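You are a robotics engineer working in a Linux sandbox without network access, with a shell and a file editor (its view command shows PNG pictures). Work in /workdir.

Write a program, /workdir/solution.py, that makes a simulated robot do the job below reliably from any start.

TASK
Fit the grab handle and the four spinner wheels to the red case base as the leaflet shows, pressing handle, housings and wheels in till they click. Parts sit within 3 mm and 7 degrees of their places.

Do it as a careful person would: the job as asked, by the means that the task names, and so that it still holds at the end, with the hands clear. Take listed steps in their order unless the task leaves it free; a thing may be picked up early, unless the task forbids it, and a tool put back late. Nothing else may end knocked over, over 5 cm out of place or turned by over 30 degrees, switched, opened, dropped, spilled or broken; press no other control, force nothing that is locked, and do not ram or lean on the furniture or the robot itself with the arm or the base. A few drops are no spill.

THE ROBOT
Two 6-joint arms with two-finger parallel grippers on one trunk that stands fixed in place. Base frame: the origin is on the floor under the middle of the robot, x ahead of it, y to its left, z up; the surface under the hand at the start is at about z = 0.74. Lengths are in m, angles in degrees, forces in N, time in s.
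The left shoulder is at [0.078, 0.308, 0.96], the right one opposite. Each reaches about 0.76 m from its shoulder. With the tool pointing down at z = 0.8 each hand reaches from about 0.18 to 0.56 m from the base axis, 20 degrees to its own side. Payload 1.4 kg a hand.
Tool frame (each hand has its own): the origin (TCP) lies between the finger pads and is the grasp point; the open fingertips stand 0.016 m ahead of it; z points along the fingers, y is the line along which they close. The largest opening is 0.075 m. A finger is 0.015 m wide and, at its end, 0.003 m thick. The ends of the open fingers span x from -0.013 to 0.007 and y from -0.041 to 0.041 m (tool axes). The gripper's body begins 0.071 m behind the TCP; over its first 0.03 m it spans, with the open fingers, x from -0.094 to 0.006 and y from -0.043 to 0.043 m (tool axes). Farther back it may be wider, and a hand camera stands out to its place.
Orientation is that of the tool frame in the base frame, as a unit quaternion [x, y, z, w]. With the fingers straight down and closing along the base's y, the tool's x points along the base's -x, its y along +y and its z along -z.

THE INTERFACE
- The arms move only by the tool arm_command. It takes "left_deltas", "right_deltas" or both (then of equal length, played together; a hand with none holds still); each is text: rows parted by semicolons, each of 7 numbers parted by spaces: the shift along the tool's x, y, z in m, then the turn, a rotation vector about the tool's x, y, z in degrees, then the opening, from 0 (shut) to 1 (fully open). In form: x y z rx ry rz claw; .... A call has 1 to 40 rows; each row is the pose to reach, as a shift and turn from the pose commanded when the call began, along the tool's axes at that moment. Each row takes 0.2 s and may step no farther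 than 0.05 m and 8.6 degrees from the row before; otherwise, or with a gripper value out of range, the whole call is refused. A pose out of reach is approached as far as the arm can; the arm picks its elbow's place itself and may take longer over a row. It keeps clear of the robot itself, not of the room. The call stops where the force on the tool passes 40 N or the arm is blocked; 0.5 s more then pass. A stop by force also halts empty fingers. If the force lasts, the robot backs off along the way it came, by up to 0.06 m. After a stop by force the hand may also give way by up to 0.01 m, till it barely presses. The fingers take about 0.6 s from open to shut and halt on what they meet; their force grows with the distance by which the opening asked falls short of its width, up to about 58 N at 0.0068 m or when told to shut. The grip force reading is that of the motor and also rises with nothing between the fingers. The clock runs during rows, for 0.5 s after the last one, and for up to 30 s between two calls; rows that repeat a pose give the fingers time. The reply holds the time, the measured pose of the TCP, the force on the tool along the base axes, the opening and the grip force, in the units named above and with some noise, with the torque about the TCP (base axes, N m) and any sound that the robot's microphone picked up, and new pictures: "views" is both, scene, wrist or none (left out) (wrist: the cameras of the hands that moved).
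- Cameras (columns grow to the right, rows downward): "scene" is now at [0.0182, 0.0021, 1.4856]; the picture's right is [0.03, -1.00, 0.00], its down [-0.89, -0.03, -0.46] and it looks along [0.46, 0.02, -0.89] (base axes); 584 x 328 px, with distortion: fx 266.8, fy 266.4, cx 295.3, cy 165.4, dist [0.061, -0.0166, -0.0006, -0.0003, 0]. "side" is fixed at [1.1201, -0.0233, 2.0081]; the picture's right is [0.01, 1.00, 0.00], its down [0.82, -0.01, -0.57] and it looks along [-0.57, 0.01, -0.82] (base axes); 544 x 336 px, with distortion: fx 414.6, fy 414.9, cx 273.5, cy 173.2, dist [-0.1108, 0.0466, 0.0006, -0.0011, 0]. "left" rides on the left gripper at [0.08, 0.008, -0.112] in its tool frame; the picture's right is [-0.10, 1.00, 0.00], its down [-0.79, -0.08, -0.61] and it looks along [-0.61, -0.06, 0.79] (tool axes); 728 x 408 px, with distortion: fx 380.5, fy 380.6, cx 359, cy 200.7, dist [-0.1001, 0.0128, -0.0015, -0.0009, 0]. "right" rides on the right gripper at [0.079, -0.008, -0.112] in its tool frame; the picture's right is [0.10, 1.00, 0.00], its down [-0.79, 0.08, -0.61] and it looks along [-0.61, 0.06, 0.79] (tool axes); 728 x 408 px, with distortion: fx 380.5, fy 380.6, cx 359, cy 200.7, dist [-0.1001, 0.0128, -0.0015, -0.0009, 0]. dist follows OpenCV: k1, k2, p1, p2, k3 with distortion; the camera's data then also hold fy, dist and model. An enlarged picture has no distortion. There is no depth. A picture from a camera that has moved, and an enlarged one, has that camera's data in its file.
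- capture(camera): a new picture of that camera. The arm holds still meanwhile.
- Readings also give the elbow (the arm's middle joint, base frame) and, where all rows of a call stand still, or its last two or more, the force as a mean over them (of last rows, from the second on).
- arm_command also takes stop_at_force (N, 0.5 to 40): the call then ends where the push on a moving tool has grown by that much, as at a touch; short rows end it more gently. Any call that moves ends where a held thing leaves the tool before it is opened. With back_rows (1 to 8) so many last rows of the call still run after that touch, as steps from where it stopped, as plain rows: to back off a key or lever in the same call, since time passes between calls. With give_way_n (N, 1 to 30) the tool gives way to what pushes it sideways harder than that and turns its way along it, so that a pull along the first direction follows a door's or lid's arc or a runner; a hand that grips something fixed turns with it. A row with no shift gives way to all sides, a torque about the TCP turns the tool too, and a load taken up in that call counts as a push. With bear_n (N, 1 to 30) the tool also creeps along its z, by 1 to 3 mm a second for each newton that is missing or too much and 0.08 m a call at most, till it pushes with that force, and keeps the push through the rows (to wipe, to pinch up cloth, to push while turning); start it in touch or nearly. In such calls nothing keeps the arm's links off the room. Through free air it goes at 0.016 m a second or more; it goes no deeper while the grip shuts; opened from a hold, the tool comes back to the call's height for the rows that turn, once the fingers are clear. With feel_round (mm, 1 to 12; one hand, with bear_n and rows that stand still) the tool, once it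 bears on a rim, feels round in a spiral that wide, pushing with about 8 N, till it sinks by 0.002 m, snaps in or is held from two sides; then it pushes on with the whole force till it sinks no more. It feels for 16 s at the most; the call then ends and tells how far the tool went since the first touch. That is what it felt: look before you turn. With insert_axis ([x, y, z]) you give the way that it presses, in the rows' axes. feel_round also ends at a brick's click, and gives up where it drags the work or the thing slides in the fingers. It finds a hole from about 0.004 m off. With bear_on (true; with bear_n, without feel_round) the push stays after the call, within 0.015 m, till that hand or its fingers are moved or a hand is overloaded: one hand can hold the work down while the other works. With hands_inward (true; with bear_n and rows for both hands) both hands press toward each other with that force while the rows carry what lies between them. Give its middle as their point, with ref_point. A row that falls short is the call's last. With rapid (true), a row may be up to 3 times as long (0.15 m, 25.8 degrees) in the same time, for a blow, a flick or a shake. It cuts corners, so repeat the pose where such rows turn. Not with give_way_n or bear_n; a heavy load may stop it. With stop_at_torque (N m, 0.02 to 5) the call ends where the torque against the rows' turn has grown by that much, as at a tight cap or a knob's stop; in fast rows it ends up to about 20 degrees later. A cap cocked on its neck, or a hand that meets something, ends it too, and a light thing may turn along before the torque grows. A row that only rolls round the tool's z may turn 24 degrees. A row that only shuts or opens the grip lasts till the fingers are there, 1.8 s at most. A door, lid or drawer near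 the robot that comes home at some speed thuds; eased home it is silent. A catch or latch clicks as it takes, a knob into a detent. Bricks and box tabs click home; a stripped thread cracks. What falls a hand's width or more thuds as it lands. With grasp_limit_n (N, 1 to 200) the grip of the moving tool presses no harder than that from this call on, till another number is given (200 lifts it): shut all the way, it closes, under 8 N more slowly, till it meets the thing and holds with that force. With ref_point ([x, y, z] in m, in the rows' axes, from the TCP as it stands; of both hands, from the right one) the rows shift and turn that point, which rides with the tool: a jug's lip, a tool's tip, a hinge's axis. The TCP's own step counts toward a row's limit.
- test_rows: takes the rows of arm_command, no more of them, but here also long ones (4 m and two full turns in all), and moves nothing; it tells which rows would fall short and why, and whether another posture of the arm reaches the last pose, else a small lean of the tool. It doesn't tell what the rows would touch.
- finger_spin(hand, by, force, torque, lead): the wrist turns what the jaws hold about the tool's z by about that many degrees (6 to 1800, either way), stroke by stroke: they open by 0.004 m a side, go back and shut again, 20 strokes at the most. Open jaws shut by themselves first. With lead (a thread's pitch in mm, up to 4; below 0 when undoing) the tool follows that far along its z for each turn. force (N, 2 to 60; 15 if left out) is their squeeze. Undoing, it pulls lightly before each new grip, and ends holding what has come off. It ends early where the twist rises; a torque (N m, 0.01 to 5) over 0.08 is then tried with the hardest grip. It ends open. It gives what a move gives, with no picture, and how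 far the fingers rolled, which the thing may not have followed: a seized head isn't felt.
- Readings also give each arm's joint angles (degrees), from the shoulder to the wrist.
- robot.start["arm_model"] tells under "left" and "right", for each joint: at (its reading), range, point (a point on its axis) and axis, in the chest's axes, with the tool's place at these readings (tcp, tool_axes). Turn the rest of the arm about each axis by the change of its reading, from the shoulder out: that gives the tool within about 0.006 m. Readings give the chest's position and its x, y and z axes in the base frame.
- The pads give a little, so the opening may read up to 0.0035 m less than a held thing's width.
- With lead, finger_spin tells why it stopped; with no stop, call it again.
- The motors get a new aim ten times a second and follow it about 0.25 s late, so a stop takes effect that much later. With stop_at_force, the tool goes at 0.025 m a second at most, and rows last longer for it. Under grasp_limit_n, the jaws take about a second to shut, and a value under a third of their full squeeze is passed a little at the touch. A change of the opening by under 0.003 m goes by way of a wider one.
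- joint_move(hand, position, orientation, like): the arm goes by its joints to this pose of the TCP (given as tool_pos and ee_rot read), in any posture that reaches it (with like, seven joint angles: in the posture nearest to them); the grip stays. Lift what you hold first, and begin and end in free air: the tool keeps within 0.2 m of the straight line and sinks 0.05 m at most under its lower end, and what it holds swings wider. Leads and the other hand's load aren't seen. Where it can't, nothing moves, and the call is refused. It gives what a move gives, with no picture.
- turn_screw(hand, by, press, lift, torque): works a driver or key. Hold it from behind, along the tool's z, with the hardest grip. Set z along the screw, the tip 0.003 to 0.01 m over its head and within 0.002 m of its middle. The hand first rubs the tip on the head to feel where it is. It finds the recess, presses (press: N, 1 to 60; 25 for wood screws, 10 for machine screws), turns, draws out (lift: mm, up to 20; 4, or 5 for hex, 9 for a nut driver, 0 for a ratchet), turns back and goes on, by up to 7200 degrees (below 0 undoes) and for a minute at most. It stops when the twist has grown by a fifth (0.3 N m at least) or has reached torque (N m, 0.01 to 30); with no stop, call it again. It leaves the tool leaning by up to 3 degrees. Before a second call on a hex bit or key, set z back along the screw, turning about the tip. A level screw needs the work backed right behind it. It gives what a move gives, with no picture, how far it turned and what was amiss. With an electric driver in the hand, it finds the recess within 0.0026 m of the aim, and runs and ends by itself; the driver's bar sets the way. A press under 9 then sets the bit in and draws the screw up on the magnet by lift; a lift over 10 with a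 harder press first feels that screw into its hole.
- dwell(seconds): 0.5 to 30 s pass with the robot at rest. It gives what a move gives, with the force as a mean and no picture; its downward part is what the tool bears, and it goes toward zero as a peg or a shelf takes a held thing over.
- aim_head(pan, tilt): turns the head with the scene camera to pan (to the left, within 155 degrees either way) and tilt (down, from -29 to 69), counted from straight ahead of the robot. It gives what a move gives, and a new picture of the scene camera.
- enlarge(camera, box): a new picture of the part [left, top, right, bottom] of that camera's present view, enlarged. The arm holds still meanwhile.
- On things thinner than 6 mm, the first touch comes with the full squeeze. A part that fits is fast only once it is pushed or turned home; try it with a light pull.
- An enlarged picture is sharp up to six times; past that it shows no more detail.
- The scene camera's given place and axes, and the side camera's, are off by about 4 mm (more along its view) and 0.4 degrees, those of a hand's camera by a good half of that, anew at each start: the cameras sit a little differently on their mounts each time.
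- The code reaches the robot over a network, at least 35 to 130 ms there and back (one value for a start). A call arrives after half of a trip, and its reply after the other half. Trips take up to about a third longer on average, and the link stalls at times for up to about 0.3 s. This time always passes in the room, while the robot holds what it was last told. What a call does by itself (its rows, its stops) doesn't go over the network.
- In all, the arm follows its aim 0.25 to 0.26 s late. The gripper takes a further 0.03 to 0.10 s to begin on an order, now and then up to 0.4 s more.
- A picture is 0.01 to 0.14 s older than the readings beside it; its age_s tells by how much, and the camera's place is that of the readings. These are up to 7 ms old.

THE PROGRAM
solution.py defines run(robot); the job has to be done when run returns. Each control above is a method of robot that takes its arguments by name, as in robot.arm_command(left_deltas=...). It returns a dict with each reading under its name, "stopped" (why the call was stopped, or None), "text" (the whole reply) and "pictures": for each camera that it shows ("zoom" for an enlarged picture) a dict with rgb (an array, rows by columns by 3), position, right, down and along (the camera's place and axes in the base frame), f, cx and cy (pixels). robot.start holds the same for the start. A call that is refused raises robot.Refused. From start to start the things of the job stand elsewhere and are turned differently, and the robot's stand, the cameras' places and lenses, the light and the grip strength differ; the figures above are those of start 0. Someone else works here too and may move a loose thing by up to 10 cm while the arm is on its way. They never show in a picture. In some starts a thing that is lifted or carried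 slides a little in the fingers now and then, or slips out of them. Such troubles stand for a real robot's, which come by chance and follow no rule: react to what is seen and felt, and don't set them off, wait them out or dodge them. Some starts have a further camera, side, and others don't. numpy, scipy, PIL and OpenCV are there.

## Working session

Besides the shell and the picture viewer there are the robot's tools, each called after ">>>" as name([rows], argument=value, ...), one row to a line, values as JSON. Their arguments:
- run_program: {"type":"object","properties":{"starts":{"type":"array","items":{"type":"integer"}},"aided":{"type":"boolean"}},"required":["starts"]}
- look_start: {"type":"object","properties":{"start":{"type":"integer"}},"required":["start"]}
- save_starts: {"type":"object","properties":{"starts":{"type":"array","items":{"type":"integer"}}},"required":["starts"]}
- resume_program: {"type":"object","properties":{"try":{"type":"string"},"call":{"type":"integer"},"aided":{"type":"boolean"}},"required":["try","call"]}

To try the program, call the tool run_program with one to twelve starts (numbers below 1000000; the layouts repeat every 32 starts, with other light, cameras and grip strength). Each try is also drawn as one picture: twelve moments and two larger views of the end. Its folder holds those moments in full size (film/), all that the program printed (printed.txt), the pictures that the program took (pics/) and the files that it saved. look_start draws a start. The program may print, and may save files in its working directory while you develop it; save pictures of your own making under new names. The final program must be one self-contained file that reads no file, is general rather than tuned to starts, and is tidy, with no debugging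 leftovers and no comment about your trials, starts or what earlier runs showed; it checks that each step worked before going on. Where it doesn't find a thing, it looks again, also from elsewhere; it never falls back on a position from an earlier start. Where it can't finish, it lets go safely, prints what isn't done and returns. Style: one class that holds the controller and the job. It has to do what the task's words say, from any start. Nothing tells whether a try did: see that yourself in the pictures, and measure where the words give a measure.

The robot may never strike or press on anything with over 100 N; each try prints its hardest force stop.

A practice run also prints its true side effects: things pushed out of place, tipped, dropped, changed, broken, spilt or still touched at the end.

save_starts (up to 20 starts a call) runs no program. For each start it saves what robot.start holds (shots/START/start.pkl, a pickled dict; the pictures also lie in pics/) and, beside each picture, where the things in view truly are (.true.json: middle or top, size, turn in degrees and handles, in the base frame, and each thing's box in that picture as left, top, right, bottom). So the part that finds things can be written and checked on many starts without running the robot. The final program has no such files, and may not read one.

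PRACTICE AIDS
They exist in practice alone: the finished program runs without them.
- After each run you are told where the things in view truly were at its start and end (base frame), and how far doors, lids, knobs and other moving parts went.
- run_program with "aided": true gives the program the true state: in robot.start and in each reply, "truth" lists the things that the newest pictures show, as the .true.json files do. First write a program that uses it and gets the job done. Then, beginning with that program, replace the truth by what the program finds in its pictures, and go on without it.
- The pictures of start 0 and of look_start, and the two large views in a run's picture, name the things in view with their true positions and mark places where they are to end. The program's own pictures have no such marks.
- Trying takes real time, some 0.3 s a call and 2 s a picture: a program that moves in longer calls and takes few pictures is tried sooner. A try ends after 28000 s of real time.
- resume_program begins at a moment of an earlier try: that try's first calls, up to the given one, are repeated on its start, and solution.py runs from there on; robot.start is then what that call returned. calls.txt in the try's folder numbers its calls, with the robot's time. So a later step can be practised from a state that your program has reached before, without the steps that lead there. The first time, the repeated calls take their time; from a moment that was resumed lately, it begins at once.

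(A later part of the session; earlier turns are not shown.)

```bash
cd /workdir && wc -l src/*.py && ls runs | tail -20 && cat dev/build.py && cat dev/log.py
```

```text
  168 src/a_geometry.py
  128 src/b_shapes.py
  101 src/c_things.py
  135 src/d_edges.py
  219 src/e_finding.py
  206 src/f_planning.py
  756 src/g_control.py
 1713 total
005_start0
006_start1
006_start2
006_start5
006_start6
007_start0
008_start0
009_start0
010_start0
011_start0
012_start11
012_start12
012_start13
012_start14
012_start15
012_start3
012_start4
012_start6
012_start7
012_start9
"""dev: build.py final -> solution.py is the real program; build.py debug [module] -> solution.py is a frozen copy plus the logging subclass"""
import glob,sys
code='\n\n'.join(open(f).read().rstrip('\n')+'\n' for f in sorted(glob.glob('/workdir/src/[a-z]_*.py')))
if sys.argv[1]=='debug': code+='\n\n'+''.join(open('/workdir/dev/%s.py'%m).read() for m in ['log']+sys.argv[2:])
open('/workdir/solution.py','w').write(code); compile(code,'solution.py','exec'); print(len(code.split('\n')),'lines')
import time, pickle, traceback
np.set_printoptions(precision=1, suppress=True, linewidth=200)
K6=np.r_[[1000]*3,[57.3]*3]
LOG=open('log.txt','a',buffering=1)
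def say(*a): print(*a,file=LOG)
FITS=[]
_fit=fit_shape
def fit_shape(view,shape,guess,cover,screens=(),passes=3):
    f=_fit(view,shape,guess,cover,screens,passes)
    if passes>3: view.__dict__.setdefault('fits',[]).append((shape,f,screens)); FITS.append((f,guess))
    return f
def overlay(view,items):
    im=(255*(cv2.cvtColor(view.rgb,cv2.COLOR_RGB2BGR)/255.)**.7).astype(np.uint8)
    for k,(shape,T,sc) in enumerate(items):
        s=edge_samples(view,shape,T,sc,spacing=4.0,most=3000)
        if len(s.edge):
            p=np.rint(edge_lines(view,shape,T,s)[0]).astype(int); im[p[:,1],p[:,0]]=[(0,255,255),(255,255,0),(255,0,255)][k%3]
    return im
def short(T): return '(%.3f %.3f %.3f)'%tuple(T[:3,3])
def tilt_of(T): return np.arccos(np.clip(-T[2,2],-1,1))/DEG
class Logged(Assembler):
    n=0; view=None; calls=0; t0=time.time()
    def call(s,control,**k):
        s.calls+=1; r=super().call(control,**k)
        if r.get('heard'): say('   HEARD',r['heard'],'call',s.calls)
        if r.get('stopped'): say('   STOPPED',r['stopped'],'call',s.calls)
        if 'truth' in r: s.truth=r['truth']
        return r
    def flush(s):
        v=s.view; s.view=None
        if v is not None:
            cv2.imwrite('w%03d.jpg'%v.n,overlay(v,[(a,f.pose,c) for a,f,c in getattr(v,'fits',[])]),[1,85])
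    def wrist_view(s,h):
        s.flush(); v=super().wrist_view(h); s.n+=1; v.n=s.n; v.call=s.calls; s.view=v
        say(' look w%03d call %d'%(s.n,s.calls)); return v
    def report(s,tag):
        say('   %s'%tag,' | '.join('%.2f n%d %s'%(f.support,f.count,twist_to(g,f.pose)*K6) for f,g in FITS)); FITS.clear()
    def see_base(s,v):
        t0=inv(s.base())@s.tool(v.hand); r=super().see_base(v); say('   base %.2f n%d tool corr'%(FITS[-1][0].support,FITS[-1][0].count),twist_to(t0,inv(s.base())@s.tool(v.hand))*K6); FITS.clear(); return r
    def see_fingers(s,v): r=super().see_fingers(v); s.report('fingers'); return r
    def see_held(s,v):
        try: return super().see_held(v)
        finally: s.report('held')
    def see_part(s,*a): r=super().see_part(*a); s.report('part'); return r
    def trim(s,h,T,p,slack,tries=4):
        c=s.calls; e=super().trim(h,T,p,slack,tries); say('   trim %.1f in %d'%(e,s.calls-c)); return e
    def press(s,h,p,F): say('   press',F); return super().press(h,p,F)
    def off_seat(s,seat): o=super().off_seat(seat); say('   off',o*K6); return o
    def set_opening(s,h,o): super().set_opening(h,o); say('   opening %.1f -> %.1f call %d'%(o*1e3,s.reading[h+'_width']*1e3,s.calls))
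    def survey(s):
        s.flush(); t=time.process_time(); v=super().survey(); s.n+=1
        say('SURVEY s%03d call %d clock %.0f real %.0f cpu %.0f (+%.1f)'%(s.n,s.calls,s.reading['clock'],time.time()-s.t0,time.process_time(),time.process_time()-t),'missing',[k.name for k in PARTS+STANDS+[LEAFLET] for _ in range(s.missing(k))],
            ' '.join('%s%.2f'%(i.kind.name.split()[-1][:2],i.quality) for i in s.things if i.seat is None))
        cv2.imwrite('s%03d.jpg'%s.n,overlay(v,[(i.kind.shape,inv(v.pose)@s.place(i),()) for i in s.things]),[1,85])
        s.dump(); return v
    def dump(s):
        d=dict(vars(s)); [d.pop(k,0) for k in ('robot','view','reading')]
        pack=lambda i: {**vars(i),'kind':i.kind.name}
        d['things']=[pack(i) for i in s.things]; d['room']={**vars(s.room),'field':None,'clutter':np.uint8(s.room.clutter*100+.5)}
        d['held']=s.held and {**vars(s.held),'item':pack(s.held.item)}; d.pop('truth',0); d['maps']={}
        import gzip; pickle.dump(d,gzip.open('state%04d.pk'%s.calls,'wb',1))
    def plan(s,kind):
        t=time.process_time(); p=super().plan(kind)
        return s.tell(p,t,'PLAN')
    def plan_rescue(s): t=time.process_time(); return s.tell(super().plan_rescue(),t,'PLAN RESCUE')
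    def tell(s,p,t,tag):
        if p: kind=p.item.kind; say(tag,'skew %.0f'%(p.skew/DEG),'%s %s %s up %.0f risk %.1f tilt %.0f cpu %.1f'%(kind.name,p.hand,short(s.place(p.item)),np.arccos(np.clip(s.place(p.item)[2,2],-1,1))/DEG,p.risk,tilt_of(s.place(p.item)@p.grip),time.process_time()-t))
        return p
    def choose_grip(s,plan,T):
        g,w,o=super().choose_grip(plan,T); say('   grip w%.1f open %.1f tilt %.0f'%(w*1e3,o*1e3,tilt_of(T@g)),g[:3,3]*1e3); return g,w,o
    def choose_station(s,st):
        c=super().choose_station(st)
        if c: say('STATION',short(c[0].pose),'table' if c[0].seat is None else 'seat','final' if c[0].final else 'relay','onward %.1f tilt %.0f call %d'%(c[0].onward,tilt_of(c[0].pose@c[1]@inv(s.held.grip)),s.calls))
        return c
    def check(s,h,item,final): super().check(h,item,final); say('CHECKED',item.kind.name,'done' if item.done else 'not done')
    def face_label(s): say('LABEL %.2f'%s.label,'yaw %.0f'%(np.arctan2(s.base()[1,0],s.base()[0,0])/DEG)); super().face_label()
    def recover(s):
        say('SETBACK call',s.calls,traceback.format_exc().strip().split('\n')[-1]); s.flush(); super().recover()
    def finish(s): super().finish(); s.flush(); say('END clock %.0f real %.0f cpu %.0f'%(s.reading['clock'],time.time()-s.t0,time.process_time()))
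def run(robot): Logged(robot).run()
```

```bash
cd /workdir && cat src/g_control.py
```

```text
# ---------------------------------------------------------------- the controller and the job

HEAD_FIELD = np.array([-1, -0.31, 0.9, 0.45])
WRIST_BOX = [100, 0, 620, 292]
WRIST_CAMERA = {hand: pose(rz((90 + 5.62 * side) * DEG) @ rx(-37.74 * DEG), (0.08, 0.008 * side, -0.112))
                for hand, side in SIDE.items()}
STIFFNESS = np.array([80, 80, 80, 10, 10, 10.0])
FRICTION_LAG = np.radians([0.3, 0.7, 0.45, 0.45, 0.45, 0.45])
STICK_SLIP = np.radians([0.15, 0.2, 0.25, 0.13, 0.12, 0.1])

# The filter's state has rows of six: the base's twist, then for each arm its joints' offsets, gains and play,
# the twists of its root and its camera, and a drift of the tool that fades as the arm moves on.
ARM_ROWS = {'left': slice(1, 7), 'right': slice(7, 13)}
ARM_SCATTER = np.array([[2 * DEG] * 6, [0.012] * 6, np.radians([0.2, 0.03, 0.03, 0.03, 0.1, 0.1]),
                        [7 * MM] * 3 + [0.6 * DEG] * 3, [2 * MM, 2 * MM, 3.5 * MM] + [0.25 * DEG] * 3,
                        [0.8 * MM] * 3 + [0.2 * DEG] * 3])
MID_JOINTS = np.radians([0, 25, 90, 55, 0, 0])
MID_TABLE = pose(p=(0.4, 0, 0.8))

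MOST_SETBACKS, MOST_MOVES = 30, 70


def require(condition, trouble):
    """Breaks off the present move; the job goes on from a new survey."""
    if not condition:
        raise RuntimeError(trouble)


def looking_at(hand, target, yaw, tilt, distance):
    """The tool pose that has a target in the middle of the wrist view."""
    R, mount = rz(yaw * DEG) @ ry(np.pi - tilt * DEG), WRIST_CAMERA[hand]
    return pose(R, target - R @ apply(mount, distance * rx(14 * DEG)[:, 2]))


class Assembler:
    def __init__(self, robot):
        self.robot = robot
        self.reading = robot.start
        self.clicked = False
        self.aim = {hand: self.joints(hand) for hand in SIDE}
        self.opening = {hand: FULL_OPENING for hand in SIDE}
        self.lag = {hand: np.array([-FRICTION_LAG, FRICTION_LAG]) for hand in SIDE}
        self.state = np.zeros((13, 6))
        self.cover = np.diag(np.vstack([np.zeros(6), ARM_SCATTER, ARM_SCATTER]).ravel() ** 2)
        self.last_look = dict(self.aim)
        self.tiles = []
        self.base_origin = None
        self.label = 0.0
        self.things = []
        self.held = None
        self.stance = None
        self.rescues = 8
        self.maps = {}
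        self.room = Record(field=None, table=None, clutter=None, mishaps=[])

    # ------------------------------------------------------------ readings and the arms' true places

    def call(self, control, **arguments):
        reply = getattr(self.robot, control)(**arguments)
        if 'left_tool_pos' in reply:
            self.reading = reply
        self.clicked |= 'snap' in str(reply.get('heard'))
        return reply

    def joints(self, hand):
        """The joint readings, sharpened by the finer reading of the tool's place."""
        a, side = self.reading[hand + '_joint angles'], SIDE[hand]
        q = np.radians([-side * a[0], a[1], a[3], a[4], side * (a[5] - 90), -side * a[6]])
        J, miss = jacobian(hand, q, np.zeros(3))[:3], self.reading[hand + '_tool_pos'] - tool_pose(hand, q)[:3, 3]
        return q + J.T @ np.linalg.solve(J @ J.T + 0.002 * np.eye(3), miss)

    def links(self, hand, state=None):
        """The joint readings, less the play that each joint has taken up on its last way."""
        q, play = self.joints(hand), (self.state if state is None else state)[ARM_ROWS[hand]][2]
        return q - play * np.tanh((self.aim[hand] - q) / (0.15 * DEG))

    def tool(self, hand, state=None):
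        offset, gain, _, root, _, drift = (self.state if state is None else state)[ARM_ROWS[hand]]
        q = self.links(hand, state)
        return nudge(nudge(MID_TABLE, root) @ inv(MID_TABLE) @ tool_pose(hand, q + offset + gain * (q - MID_JOINTS)), drift)

    def mount(self, hand, state=None):
        return nudge(WRIST_CAMERA[hand], (self.state if state is None else state)[ARM_ROWS[hand]][4])

    def camera(self, hand, state=None):
        return self.tool(hand, state) @ self.mount(hand, state)

    def base(self, state=None):
        return nudge(self.base_origin, (self.state if state is None else state)[0])

    def solve(self, hand, T):
        """The joint readings at which the tool truly stands at T, play aside."""
        offset, gain, _, root, _, drift = self.state[ARM_ROWS[hand]]
        q = joints_for(hand, MID_TABLE @ inv(nudge(MID_TABLE, root)) @ T @ inv(nudge(np.eye(4), drift)))
        return (q - offset + gain * MID_JOINTS) / (1 + gain)

    # ------------------------------------------------------------ moving

    def send(self, hand, aims):
        """Commands a row of joint aims."""
        while len(aims):
            twists = twist_to(tool_pose(hand, self.aim[hand]), tool_pose(hand, aims[:40]))
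            twists = twists[np.maximum.accumulate(norm(twists[:, 3:], axis=1)) < 150 * DEG]
            rows = np.c_[twists[:, :3], twists[:, 3:] / DEG, np.full(len(twists), self.opening[hand] / FULL_OPENING)]
            text = ';'.join(' '.join(f'{value:.6f}' for value in row) for row in rows)
            stop = self.call('arm_command', views='none', **{hand + '_deltas': text})['stopped']
            self.aim[hand], aims = self.joints(hand) if stop else aims[len(rows) - 1], aims[len(rows):]
            require(not stop, f'the {hand} arm stopped: {stop}')

    def fix_aim(self, hand):
        """Makes the commanded pose known again, by commanding the present one. Only in free air."""
        T = tool_pose(hand, self.joints(hand))
        with suppress(self.robot.Refused):
            q = self.joints(hand)
            self.call('joint_move', hand=hand, position=T[:3, 3].tolist(), like=self.reading[hand + '_joint angles'],
                      orientation=Rotation.from_matrix(T[:3, :3]).as_quat().tolist())
            self.aim[hand] = q

    def follow(self, hand, goals):
        """Leads the joints through goals, making up for their friction and play; a joint with no way to go rests."""
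        require(np.all(joint_room(goals) > 0), f'out of the {hand} arm\'s reach')
        leads = self.lag[hand] + np.outer((-1, 1), self.state[ARM_ROWS[hand]][2])
        first = at = self.links(hand)
        aim, aims, way = self.aim[hand], [], np.zeros(6)
        for goal in goals:
            goes = np.abs(goal - at) > 0.04 * DEG
            way = np.where(goes, np.sign(goal - at), way)
            aim, at = np.where(goes, goal + np.where(way > 0, leads[1], leads[0]), aim), np.where(goes, goal, at)
            aims.append(aim)
        self.send(hand, paced(hand, self.aim[hand], aims))
        lag = self.aim[hand] - self.joints(hand)
        learnt = ((at - first) * way > 1.5 * DEG) & (np.abs(lag) < 3 * FRICTION_LAG)
        self.lag[hand] += 0.25 * (learnt & (way == [[-1], [1]])) * (lag - self.lag[hand])

    def glide(self, hand, *poses, pace=0.015):
        """Moves the tool in straight lines through some poses."""
        steps = [straight_line(A, B, pace) for A, B in zip([self.tool(hand), *poses], poses)]
        self.follow(hand, self.solve(hand, np.vstack(steps)))

    def travel(self, hand, goal):
        """Moves the tool to a pose by the joints, over whatever is in the way."""
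        load = apply(self.held.grip, self.held.item.kind.points[::60]) if self.holds(hand) else np.zeros((1, 3))
        way = route(self.room.field, hand, self.tool(hand), goal, self.reading[hand + '_width'], load)
        require(way is not None, f'no free way for the {hand} arm')
        self.follow(hand, self.solve(hand, way))

    def set_opening(self, hand, opening):
        self.opening[hand] = min(opening, FULL_OPENING)
        self.send(hand, self.aim[hand][None])

    def trim(self, hand, T, point, slack, tries=4):
        """Small steps of as few joints as will do, till a point of the tool is as near its goal as slack allows.

        slack is the covariance of the errors that may stay, in the robot's axes. Gives the error in those terms.
        """
        weight = np.linalg.cholesky(inv(slack)).T
        for attempt in range(tries + 1):
            now = self.tool(hand)
            error = weight @ np.r_[apply(T, point) - apply(now, point), rotvec(T[:3, :3] @ now[:3, :3].T)]
            J = weight @ jacobian(hand, self.joints(hand), point)
            steps = [use * (np.linalg.pinv(J * use) @ error) for use in product((0, 1), repeat=6)]
            step = min(steps, key=lambda s: np.sum((error - J @ s) ** 2) + np.sum((J * STICK_SLIP * (s != 0)) ** 2))
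            if norm(error) < 1 or attempt == tries or not step.any():
                return norm(error)
            self.follow(hand, (self.links(hand) + step)[None])

    def press(self, hand, point, force):
        """Aims the soft joints so that a point of the tool bears down with a force."""
        q = self.joints(hand)
        bend = -force * jacobian(hand, q, point)[2] / STIFFNESS
        aim = q + bend + np.tanh(bend / FRICTION_LAG) * FRICTION_LAG
        self.send(hand, np.vstack([joint_line(hand, self.aim[hand], aim, 0.01), aim]))

    def ease(self, hand):
        """Takes the strain off the joints."""
        self.send(hand, joint_line(hand, self.aim[hand], self.joints(hand), 0.015))

    # ------------------------------------------------------------ seeing with a hand's camera

    def wrist_view(self, hand):
        view = make_view(self.call('enlarge', camera=hand, box=WRIST_BOX)['pictures']['zoom'])
        q = self.joints(hand)
        kept = 0.97 * np.exp(-norm(q - self.last_look[hand]) / (25 * DEG))
        self.last_look[hand] = q
        drift = np.arange(6) + 6 * (ARM_ROWS[hand].stop - 1)
        self.state.ravel()[drift] *= kept
        self.cover[drift] *= kept
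        self.cover[:, drift] *= kept
        self.cover[drift, drift] += (1 - kept ** 2) * ARM_SCATTER[5] ** 2
        view.hand, view.pose, view.fingers = hand, self.camera(hand), finger_shape(self.reading[hand + '_width'], pad=1.0)
        view.screens = [apply(inv(self.mount(hand)), view.fingers.faces)]
        return view

    def forecast(self, predict):
        """A pose that depends on the filter's state, its derivative and its covariance."""
        T = predict(self.state)
        steps = 1e-5 * np.eye(self.state.size).reshape(-1, *self.state.shape)
        J = 1e5 * twist_to(T, np.array([predict(self.state + step) for step in steps])).T
        return T, J, J @ self.cover @ J.T + spread(0.1 * MM, 0.03 * DEG)

    def learn(self, view, shape, predict, least):
        """Fits a shape where the filter expects it in a view, and updates the filter if the fit has that support."""
        before = self.state
        T, J, cover = self.forecast(predict)
        found = fit_shape(view, shape, T, cover, view.screens, passes=4)
        if found.support < least:
            return False
        for _ in range(2):
            gain = self.cover @ J.T @ inv(cover)
            self.state = before + (gain @ (twist_to(T, found.pose) + J @ (self.state - before).ravel())).reshape(-1, 6)
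            T, J, cover = self.forecast(predict)
        gain = self.cover @ J.T @ inv(cover)
        self.cover = self.cover - gain @ (cover - inv(inv(cover) + found.information)) @ gain.T
        view.pose = self.camera(view.hand)
        return True

    def see_fingers(self, view):
        bare = Record(**{**vars(view), 'screens': []})
        return self.learn(bare, finger_shape(self.reading[view.hand + '_width']),
                          lambda state: inv(self.mount(view.hand, state)), 0.5)

    def loosen_base(self, shift):
        self.cover[:6, :6] += np.diag([shift, shift, 0, 0, 0, shift / 0.2]) ** 2

    def work(self):
        """The shape of the base with the parts on it."""
        return solid(BASE.shape, *[moved(item.kind.shape, item.seat) for item in self.things if item.seat is not None])

    def see_base(self, view):
        return self.learn(view, self.work(), lambda state: inv(self.camera(view.hand, state)) @ self.base(state), 0.42)

    def see_held(self, view):
        """Measures how the held part sits in the fingers, between which it may have slid or swung."""
        shape, mount = self.held.item.kind.shape, self.mount(view.hand)
        screens = [*view.screens, apply(inv(view.pose) @ self.base(), self.work().faces)]

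        def fit(grip, shift, swing, passes):
            cover = spread((shift, 0.6 * shift, shift), (1.5 * DEG, swing, 1.5 * DEG), inv(grip) @ PADS)
            return fit_shape(view, shape, inv(mount) @ grip, cover, screens, passes)
        found = fit(self.held.grip, 1.2 * MM, 2 * DEG, 4)
        for turns in (ry(np.radians(np.arange(-105, 106, 15))), rz(np.radians(np.arange(-48, 49, 8)))):
            if found.support < 0.85 * max(self.held.support, 0.45):
                grips = PADS @ pose(turns) @ inv(PADS) @ self.held.grip
                best = max((fit(grip, 4 * MM, 8 * DEG, 3) for grip in grips), key=lambda other: other.support)
                best = fit(mount @ best.pose, 1.2 * MM, 2 * DEG, 4)
                found = best if best.support > 1.12 * found.support else found
        self.held.support = found.support * (found.support > 0.33)
        if self.held.support:
            self.held.grip = mount @ found.pose
            view.screens = [*view.screens, apply(found.pose, shape.faces)]

    def see_steady(self, hand):
        """A view in which the held part sits much as it did before."""
        view, before = self.wrist_view(hand), self.held.grip
        self.see_held(view)
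        slid = twist_to(before, self.held.grip)
        require(self.held.support, f'can\'t make out the {self.held.item.kind.name} in the hand')
        require(norm(slid[:3]) < 7 * MM and norm(slid[3:]) < 10 * DEG, f'the {self.held.item.kind.name} slid in the fingers')
        return view

    def see_work(self, hand):
        """One look at the held part and the base together. From some sides the base is out of the picture."""
        view = self.see_steady(hand)
        self.loosen_base(0.2 * MM)
        if len(edge_samples(view, self.work(), inv(view.pose) @ self.base(), view.screens).edge) > 90:
            self.find_base(view)

    def find_base(self, view):
        if not self.see_base(view):
            self.loosen_base(5 * MM)
            require(self.see_base(view), 'the base isn\'t where it was')

    def see_part(self, view, item, T, cover):
        """The pose of a part that should be near T, and the support for it."""
        others = [apply(inv(view.pose) @ self.place(other), other.kind.shape.faces) for other in self.things
                  if other is not item and other.kind is not LEAFLET and near(self.place(other), other.kind, T)]
        found = fit_shape(view, item.kind.shape, inv(view.pose) @ T, cover, [*view.screens, *others], passes=4)
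        return Record(pose=view.pose @ found.pose, support=found.support)

    def search_view(self, view):
        """Readies a wrist view for a search."""
        prepare_search(view, silhouette(view, view.fingers, self.tool(view.hand)))
        return view
< truncated lines 284-468 >
...ne."""
        items = [item for item in self.things if item.kind is kind and not item.done]
        best = Record(risk=np.inf)
        for relay in (False, True):
            for item in sorted(items, key=lambda item: item.seat is None):
                if best.risk > FAIR_RISK * (1 + relay):
                    self.map_room(leaving=item)
                    stations = self.stations(item, relay)
                    plan = self.plan_for(item, stations, kind.grips.risks + plan_ahead(self.room, kind.grips, stations))
                    best = min(best, plan, key=lambda plan: plan.risk)
        return best if np.isfinite(best.risk) else None

    def plan_rescue(self):
        """A way to fetch a part that the fitted parts would later hem in, or None."""
        for item in self.things:
            if item.kind not in PARTS or item.seat is not None or not near(self.base(), BASE, item.pose):
                continue
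            earlier = PARTS[:PARTS.index(item.kind) + 1]
            later = [(other.kind, self.place(other)) for other in self.things if other.kind not in earlier]
            later += [(kind, self.base() @ seat) for kind in earlier for seat in kind.seats]
            grips, room = item.kind.grips, self.room_with(later)
            then = np.min(weigh(room, SIDE, item.pose[None], grips) + grips.risks)
            if then > FAIR_RISK:
                room = self.room_with(later + [(other.kind, self.place(other)) for other in self.things])
                stations = table_stations(item.kind, free_spots(room.field, room.table))
                for station in stations:
                    station.onward = station.toll - RELAY_RISK
                arrivals = weigh(room, SIDE, np.array([station.pose for station in stations]), grips)
                for station, risks in zip(stations, arrivals):
                    station.onward += np.min(risks + grips.risks)
                ahead = np.min(arrivals + np.array([station.onward for station in stations])[:, None, None], axis=0)
                plan = self.plan_for(item, stations, grips.risks + ahead)
                if np.isfinite(plan.risk) and plan.way_in + 3 < then:
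                    return plan

    def choose_station(self, stations):
        """The best station for the part as it sits in the hand, with the symmetry that it goes there in."""
        kind, hand = self.held.item.kind, self.held.hand
        grips = Record(poses=kind.symmetries @ inv(self.held.grip), widths=np.full(len(kind.symmetries), self.held.width))
        risks = weigh(self.room, [hand], np.array([station.pose for station in stations]), grips)[:, 0]
        risks += np.array([[station.onward] for station in stations])
        station, symmetry = np.unravel_index(risks.argmin(), risks.shape)
        return (stations[station], kind.symmetries[symmetry]) if np.isfinite(risks.min()) else None

    # ------------------------------------------------------------ taking a part up

    def inspect(self, hand, item):
        """Looks at a part from above, and gives its pose. It must lie much as it was thought to."""
        view, T = self.wrist_view(hand), self.place(item)
        if item.seat is not None:
            self.find_base(view)
            T = self.place(item)
        found = self.see_part(view, item, T, level_spread(T, 5 * MM, 4 * MM, 5 * DEG, 6 * DEG))
        if found.support < 0.42:
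            self.forget(item)
            require(False, f'the {item.kind.name} isn\'t where it was')
        return found.pose

    def choose_grip(self, plan, T):
        """The best grip close to the planned one, now that the part has been seen from near, and the opening for it."""
        item, grips = plan.item, plan.item.kind.grips
        turned = norm(twist_to(self.place(item) @ plan.grip, T @ grips.poses)[:, 3:], axis=1)
        was, now = apply(item.pose, item.kind.points), apply(T, item.kind.points)
        item.pose = shifted(T, (*(was - now).mean(axis=0)[:2], was[:, 2].min() - now[:, 2].min()))
        risks = self.ways_in(item, [plan.hand], plan.skew)[0] + plan.ahead + (turned / (20 * DEG)) ** 2
        risks[turned > 50 * DEG] = np.inf
        best = risks.argmin()
        require(np.isfinite(risks[best]), f'no room to grip the {item.kind.name}')
        stance, width = askew(self.place(item) @ grips.poses[best], grips.widths[best], plan.skew)
        widths = np.minimum(width + np.array([8, 4, 0]) * MM, FULL_OPENING - 2 * LEAST_PLAY)
        tight = stance_risks(self.room, plan.hand, np.tile(stance, (3, 1, 1)), widths)
        return grips.poses[best], grips.widths[best], widths[np.argmin(tight + (0, 0.7, 2))] + 2 * LEAST_PLAY

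    def pick(self, plan):
        hand, item = plan.hand, plan.item
        self.stance = askew(self.place(item) @ plan.grip, 0, plan.skew)[0]
        self.opening[hand] = FULL_OPENING
        self.map_room()
        self.travel(hand, raised(backed(self.stance, BACK_OFF), HOVER))
        T = self.inspect(hand, item)
        grip, width, self.opening[hand] = self.choose_grip(plan, T)
        back = backed(askew(T @ grip, 0, plan.skew)[0], BACK_OFF)
        self.glide(hand, raised(back, 0.02), back)
        found = self.see_part(self.wrist_view(hand), item, T, spread(2 * MM, 2 * DEG))
        require(found.support > 0.35, f'the {item.kind.name} isn\'t where it was')
        goal = askew(found.pose @ grip, 0, plan.skew)[0]
        self.glide(hand, backed(goal, 0.018), goal, pace=0.007)
        require(self.trim(hand, goal, np.zeros(3), spread(1.5 * MM, 2 * DEG), 2) < 4, f'can\'t get at the {item.kind.name}')
        tool = self.tool(hand)
        self.set_opening(hand, 0)
        reading = self.reading[hand + '_width']
        require(reading > 4 * MM if plan.skew else -6 * MM < reading - width < 2.5 * MM, f'missed the {item.kind.name}')
        self.forget(item)
        self.held = Record(item=item, hand=hand, grip=inv(grip) if plan.skew else inv(tool) @ found.pose,
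                           width=max(width, reading), support=0.55, origin=tool)
        self.glide(hand, raised(tool, 0.025), pace=0.008)
        self.glide(hand, raised(tool, HOVER))
        self.see_held(self.wrist_view(hand))

    # ------------------------------------------------------------ setting it down and fitting it

    def let_go(self, **whereabouts):
        hand, item = self.held.hand, self.held.item
        self.ease(hand)
        vars(item).update(pose=self.tool(hand) @ self.held.grip, quality=0.0, **whereabouts)
        self.things.append(item)
        width, self.held = self.held.width, None
        self.set_opening(hand, width + 2 * LEAST_PLAY + 1 * MM)
        self.withdraw(hand)

    def withdraw(self, hand):
        back = backed(self.tool(hand), BACK_OFF)
        self.glide(hand, back, raised(back, HOVER / 2), pace=0.01)

    def put_down(self, T):
        """Sets the held part on the table, or lets it go just above where the fingers would touch first."""
        hand = self.held.hand
        self.travel(hand, raised(T, 0.04) @ inv(self.held.grip))
        if self.held.support:
            self.see_steady(hand)
        goal = T @ inv(self.held.grip)
        height = hand_room(self.room.field, hand, joints_for(hand, goal)[None], np.array([self.held.width]))[1][0]
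        self.glide(hand, raised(goal, 0.01), pace=0.01)
        self.glide(hand, raised(goal, -min(height + 1.5 * MM, 3 * MM)), pace=0.003)
        self.let_go(seat=None)

    def off_seat(self, seat):
        """The held part's twist from a seat, in the base's axes."""
        T = inv(self.base()) @ self.tool(self.held.hand) @ self.held.grip
        return np.r_[T[:3, 3] - seat[:3, 3], rotvec(T[:3, :3] @ seat[:3, :3].T)]

    def enter(self, seat, mouth):
        """Lines the held part up over a mouth and dips it in by the shoulder alone, which keeps the other joints from slipping."""
        hand, tip = self.held.hand, self.held.item.kind.tip
        for attempt in range(4):
            point, goal = apply(self.held.grip, tip), self.base() @ raised(seat, mouth) @ inv(self.held.grip)
            arc = jacobian(hand, self.joints(hand), point)[:, 1]
            dip = np.eye(6)[1] / -arc[2]
            q = joints_for(hand, goal)
            start = tool_pose(hand, q - 4 * MM * dip)
            slack = spread(0.35 * self.held.item.kind.catch, 1.2 * DEG) + np.outer(arc, arc) * (2 * MM / arc[2]) ** 2
            if attempt == 0:
                self.glide(hand, start, pace=0.008)
            elif self.trim(hand, start, point, slack, 0) < 1.7:
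                break
            self.trim(hand, start, point, slack, 3)
            self.see_work(hand)
        self.follow(hand, (self.links(hand) + (self.off_seat(seat)[2] - mouth + 3 * MM) * dip)[None])

    def push_home(self, seat):
        hand, kind = self.held.hand, self.held.item.kind
        self.glide(hand, self.base() @ raised(seat, -1 * MM) @ inv(self.held.grip), pace=0.003)
        for force in (5, 10, 16, 23) if kind.clicks else (3, 6, 10):
            depth = -self.off_seat(seat)[2]
            if self.clicked or depth > (4 * MM if kind.clicks else -0.7 * MM):
                break
            self.press(hand, apply(self.held.grip, kind.tip), force)

    def insert(self, seat, final):
        hand, item = self.held.hand, self.held.item
        mouth = item.kind.mouths[0]
        self.clicked = False
        self.travel(hand, self.base() @ raised(seat, mouth + 0.045) @ inv(self.held.grip))
        self.see_work(hand)
        self.glide(hand, self.base() @ raised(seat, mouth + 0.015) @ inv(self.held.grip), pace=0.01)
        self.see_work(hand)
        for mouth in item.kind.mouths:
            self.enter(seat, mouth)
        self.push_home(seat)
        if not self.clicked:
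            require(not item.kind.clicks, f'the {item.kind.name} didn\'t click')
            self.see_work(hand)
            require(self.off_seat(seat)[2] < 5 * MM, f'the {item.kind.name} didn\'t go in')
        self.let_go(seat=seat, done=self.clicked)
        self.check(hand, item, final)

    def check(self, hand, item, final):
        """Measures how a part that was let go sits on the base."""
        view = self.wrist_view(hand)
        self.loosen_base(1 * MM)
        self.find_base(view)
        T = self.place(item)
        found = self.see_part(view, item, T, level_spread(T, 1 * MM, 2 * MM, 1.5 * DEG, 5 * DEG))
        if not item.kind.clicks:
            if found.support < 0.35:
                self.forget(item)
                require(False, f'the {item.kind.name} isn\'t in its place')
            off = twist_to(T, found.pose)
            item.seat = item.seat @ pose(rz(off[5]))
            item.done = final and abs(off[5]) < 4 * DEG and norm(off[:3]) < 2.5 * MM

    def resting_places(self):
        """Stations on the table for the held part, lying as it did when it was taken up."""
        kind, T = self.held.item.kind, self.held.origin @ self.held.grip
        rest = pose(T[:3, :3], (*-(T[:3, :3] @ kind.middle)[:2], -(kind.points @ T[2, :3]).min()))
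        return [Record(pose=pose(rz(yaw), spot) @ rest, seat=None, final=False, onward=50)
                for yaw in AROUND for spot in free_spots(self.room.field, self.room.table)]

    def deliver(self, stations):
        """Takes the held part to the best station; to the table if it can't be made out in the hand."""
        self.map_room()
        choice = self.held.support and self.choose_station(stations) or self.choose_station(self.resting_places())
        require(choice, f'no place to put the {self.held.item.kind.name}')
        station, symmetry = choice
        self.stance = station.pose @ symmetry @ inv(self.held.grip)
        if station.seat is None:
            self.put_down(station.pose @ symmetry)
        else:
            self.insert(station.seat @ symmetry, station.final)

    # ------------------------------------------------------------ the job

    def recover(self):
        """Gets the hands clear after a setback."""
        if self.held and self.reading[self.held.hand + '_width'] < self.held.width / 2:
            self.held = None
        for hand in SIDE:
            if norm(self.joints(hand) - PARKED[hand]) > 12 * DEG:
                self.ease(hand)
                if self.holds(hand):
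                    self.glide(hand, raised(self.tool(hand), 0.04), pace=0.008)
                else:
                    self.set_opening(hand, max(self.opening[hand], self.reading[hand + '_width'] + 8 * MM))
                    self.withdraw(hand)
                self.fix_aim(hand)

    def left_to_fit(self, kind):
        return kind.count - sum(item.kind is kind and item.done for item in self.things)

    def move_one(self, kind):
        """Takes one part a step nearer to its seat."""
        self.survey()
        if self.held:
            item = self.held.item
            self.see_held(self.wrist_view(self.held.hand))
            stations = self.stations(item, True)
            plan_ahead(self.room, item.kind.grips, stations)
            return self.deliver([station for station in stations if station.seat is None or item.kind is kind])
        plan = self.rescues and self.plan_rescue()
        self.rescues = self.rescues - 1 if plan else 0
        plan = plan or self.plan(kind)
        if plan is None and self.missing(kind):
            self.look_around(kind)
            plan = self.plan(kind)
        require(plan, f'no {kind.name} is in sight and within reach')
        self.pick(plan)
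        self.deliver(plan.stations)

    def prepare(self):
        for hand in SIDE:
            self.fix_aim(hand)
        self.label = label_vote(self.survey(), self.base_origin)
        for hand in SIDE:
            self.calibrate(hand)
        self.face_label()

    def run(self):
        setbacks, ready = 0, False
        for _ in range(MOST_MOVES):
            kind = next((kind for kind in PARTS if self.left_to_fit(kind)), None)
            if kind is None or setbacks == MOST_SETBACKS:
                break
            try:
                self.stance = None
                self.move_one(kind) if ready else self.prepare()
                ready = True
            except (RuntimeError, self.robot.Refused) as trouble:
                print('Setback:', trouble)
                setbacks += 1
                if self.stance is not None:
                    self.room.mishaps.append(self.stance)
                with suppress(RuntimeError, self.robot.Refused):
                    self.recover()
        self.finish()

    def finish(self):
        with suppress(RuntimeError, self.robot.Refused):
            if self.held:
                self.held.support = 0
                self.deliver([])
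        for hand in SIDE:
            with suppress(RuntimeError, self.robot.Refused):
                self.park(hand)
        undone = [f'{self.left_to_fit(kind)} x {kind.name}' for kind in PARTS if self.left_to_fit(kind)]
        print('Not fitted: ' + ', '.join(undone) if undone else 'All parts are fitted.')


def run(robot):
    Assembler(robot).run()
```

```bash
cd /workdir && sed -n 280,472p src/g_control.py
```

```text
    def search_view(self, view):
        """Readies a wrist view for a search."""
        prepare_search(view, silhouette(view, view.fingers, self.tool(view.hand)))
        return view

    # ------------------------------------------------------------ surveying the table

    def place(self, item):
        return item.pose if item.seat is None else self.base() @ item.seat

    def forget(self, item):
        self.things = [other for other in self.things if other is not item]

    def holds(self, hand):
        return self.held is not None and self.held.hand == hand

    def park(self, hand):
        if self.room.field is None:
            self.follow(hand, joint_line(hand, self.joints(hand), PARKED[hand], 0.04))
        elif self.holds(hand):
            self.travel(hand, pose(ry(np.pi), (0.34, 0.36 * SIDE[hand], 0.89)))
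        elif norm(self.joints(hand) - PARKED[hand]) > 12 * DEG:
            self.travel(hand, tool_pose(hand, PARKED[hand]))
            self.fix_aim(hand)

    def head_view(self):
        if not self.tiles:
            self.tiles = tiles_of(self.call('aim_head', pan=0, tilt=56)['pictures']['scene'], HEAD_FIELD)
        view = make_view(joined([self.call('enlarge', camera='scene', box=box)['pictures']['zoom'] for box in self.tiles], HEAD_FIELD))
        prepare_search(view, np.any([arm_mask(view, hand, self.joints(hand)) for hand in SIDE], axis=0))
        return view

    def level_at(self, view, pixel):
        """The height of what a part that shows at a pixel rests on."""
        for item in self.things:
            if item.kind.top and covers(item, ground(view, pixel, TABLE_Z + item.kind.top + 12 * MM)):
                return TABLE_Z + item.kind.top
        return TABLE_Z

    def track(self, view, kinds):
        """Checks that the loose things of some kinds are still in their places, and looks for those that aren't."""
        for item in [item for item in self.things if item.kind in kinds and item.seat is None]:
            fit = examine(view, item.kind, item.pose)
            if fit.quality > max(0.25, 0.7 * item.quality) and fit.in_sight > 0.5:
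                level = self.level_at(view, pixels_of(view, apply(fit.pose, item.kind.middle))) if item.kind in PARTS else TABLE_Z
                item.pose, item.quality = set_down(view, item.kind, fit.pose, level), fit.quality
            elif fit.in_sight > 0.5:
                self.forget(item)
                continue
            account_for(view, item.kind, item.pose)
        self.find(view, kinds)

    def find(self, view, kinds):
        wanted = [kind for kind in kinds for _ in range(self.missing(kind))]
        for fit in search(view, wanted, self.level_at if kinds[0] in PARTS else lambda *_: TABLE_Z):
            self.things.append(Record(kind=fit.kind, pose=fit.pose, quality=fit.quality, seat=None, done=False))

    def missing(self, kind):
        items = self.things + ([self.held.item] if self.held else [])
        return kind.count - sum(item.kind is kind for item in items)

    def note_base(self):
        """Takes the base's place from the survey, keeping its front and what the filter has learnt."""
        require(not self.missing(BASE), 'can\'t find the base')
        T = next(item.pose for item in self.things if item.kind is BASE)
        T = pose(rz(np.arctan2(T[1, 0], T[0, 0])), (*T[:2, 3], TABLE_Z))
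        if self.base_origin is None:
            self.base_origin = T
        T = T @ pose(rz(np.pi * (T[:3, 0] @ self.base_origin[:3, 0] < 0)))
        moved_by = norm(twist_to(self.base_origin, T) * (1, 1, 1, 0.2, 0.2, 0.2))
        if moved_by > 2 * MM:
            self.base_origin = T
            self.loosen_base(min(moved_by, 3 * MM))

    def survey(self):
        for hand in SIDE:
            self.park(hand)
        view = self.head_view()
        bare, fitted = view.screens, [item for item in self.things if item.seat is not None]
        for item in fitted:
            account_for(view, item.kind, self.base_origin @ item.seat)
            view.screens = [*view.screens, apply(inv(view.pose) @ self.base_origin @ item.seat, item.kind.shape.faces)]
        self.track(view, [BASE])
        self.note_base()
        view.screens = [*bare, view.screens[-1]]
        for kinds in ([LEAFLET], STANDS, [HANDLE, HOUSING, WHEEL], [FORK]):
            self.track(view, kinds)
        self.room.table, self.room.clutter = table_map(view)
        self.maps = {}
        self.map_room()
        return view

    def room_with(self, things):
        return Record(**{**vars(self.room), 'field': distance_field(relief(self.room.clutter, things))})

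    def map_room(self, leaving=None):
        """Works out the clearances for the things as they stand, or as if one of them weren't there."""
        things = [(item.kind, self.place(item)) for item in self.things if item is not leaving]
        key = b''.join(T.tobytes() for _, T in things)
        if key not in self.maps:
            self.maps = dict([*self.maps.items()][-1:]) | {key: self.room_with(things).field}
        self.room.field = self.maps[key]
        return self.room

    def look_from(self, hand, target, outlooks):
        """Takes a wrist view of a target from the first outlook (yaw, tilt, distance) with room for the hand."""
        poses = np.array([looking_at(hand, target, yaw * SIDE[hand], tilt, distance) for yaw, tilt, distance in outlooks])
        free = np.flatnonzero(stance_risks(self.room, hand, poses, np.full(len(poses), FULL_OPENING)) < 3)
        if len(free):
            self.travel(hand, poses[free[0]])
            return self.wrist_view(hand)

    def calibrate(self, hand):
        """Looks at the base from several sides, to learn the arm's errors and which side the label is on."""
        seen = 0
        for yaw, tilt, distance in ((-40, 0, 0.36), (0, 20, 0.3), (-75, 10, 0.3), (-20, 5, 0.3), (-55, 20, 0.33), (10, 0, 0.33)):
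            outlooks = [(yaw, tilt + more, distance * share) for more in (0, 10, 20) for share in (1, 0.9)]
            view = self.look_from(hand, self.base()[:3, 3] + (0, 0.05 * SIDE[hand], 0.05), outlooks)
            if view and not seen:
                self.see_fingers(view)
            if view and self.see_base(view):
                self.label += label_vote(view, self.base())
                seen += 1
            if seen == 3:
                return self.park(hand)
        require(seen > 1, f'the {hand} hand\'s camera can\'t make out the base')

    def face_label(self):
        """Turns the base's axes so that its label faces -y."""
        require(abs(self.label) > 0.1, 'can\'t tell which side of the base has the label')
        if self.label < 0:
            signs = np.r_[-1, -1, 1, -1, -1, 1, np.ones(self.state.size - 6)]
            self.base_origin = self.base_origin @ pose(rz(np.pi))
            self.state, self.cover = self.state * signs.reshape(-1, 6), self.cover * np.outer(signs, signs)
            self.label = -self.label

    def look_around(self, kind):
        """Searches with the hands' cameras where the head's can't see."""
        for hand, x, y in product(SIDE, (0.25, 0.45, 0.65), (0.05, 0.28, 0.5)):
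            outlooks = product((0, -40, 40), (-15, 0, 15), (0.33,))
            view = self.look_from(hand, np.array([x, y * SIDE[hand], TABLE_Z]), outlooks)
            if view:
                self.search_view(view)
                for item in self.things:
                    account_for(view, item.kind, self.place(item))
                self.find(view, [kind])
            if not self.missing(kind):
                break
            if (x, y) == (0.65, 0.5):
                self.park(hand)

    # ------------------------------------------------------------ planning a move

    def stations(self, item, relay):
        """Where a part can go: free seats, the far ones first; if need be, places to take a new grip at."""
        kind, base = item.kind, self.base()
        taken = [other.seat[:3, 3] for other in self.things if other.kind is kind and other.seat is not None and other is not item]
        seats = [seat for seat in kind.seats if all(norm(seat[:3, 3] - place) > 0.03 for place in taken)]
        far = max((base @ seat)[0, 3] for seat in seats)
        stations = [Record(pose=base @ seat @ pose(rz(yaw)), seat=seat @ pose(rz(yaw)), final=yaw == 0,
                           toll=20 * (far - (base @ seat)[0, 3]) + RELAY_RISK * (yaw != 0))
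                    for seat in seats for yaw in ([0] if kind.clicks else AROUND)]
        return stations + (table_stations(kind, free_spots(self.room.field, self.room.table)) if relay else [])

    def ways_in(self, item, hands, skew):
        """The risk of taking up a part, for each hand and grip."""
        grips, T = item.kind.grips, self.place(item)
        poses, widths = askew(T @ grips.poses, grips.widths, skew)
        risks = np.array([stance_risks(self.map_room(leaving=item), hand, poses, grips.widths) for hand in hands])
        if skew and np.isfinite(risks).any():
            risks = np.maximum(risks, [stance_risks(self.map_room(), hand, poses, widths) for hand in hands])
            risks += 3 + abs(skew) / (12 * DEG) + 2 * grips.risks
        return risks

    def plan_for(self, item, stations, ahead):
        """The best way to take up a part, given the risk to come for each hand and grip."""
        best = Record(risk=np.inf)
        for skew in [0, *SKEWS * (item.seat is None)]:
            way_in = self.ways_in(item, SIDE, skew)
            hand, grip = np.unravel_index(np.argmin(way_in + ahead), ahead.shape)
            if way_in[hand, grip] + ahead[hand, grip] < best.risk:
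                best = Record(item=item, hand=list(SIDE)[hand], grip=item.kind.grips.poses[grip], skew=skew, stations=stations,
                              ahead=ahead[hand], way_in=way_in[hand, grip], risk=way_in[hand, grip] + ahead[hand, grip])
            if item.seat is not None or np.isfinite(best.risk) and best.way_in < FAIR_RISK:
                break
        return best

    def plan(self, kind):
        """The least risky way to take up a part of a kind that isn't fitted yet, or None."""
        items = [item for item in self.things if item.kind is kind and not item.done]
        best = Record(risk=np.inf)
        for relay in (False, True):
            for item in sorted(items, key=lambda item: item.seat is None):
```

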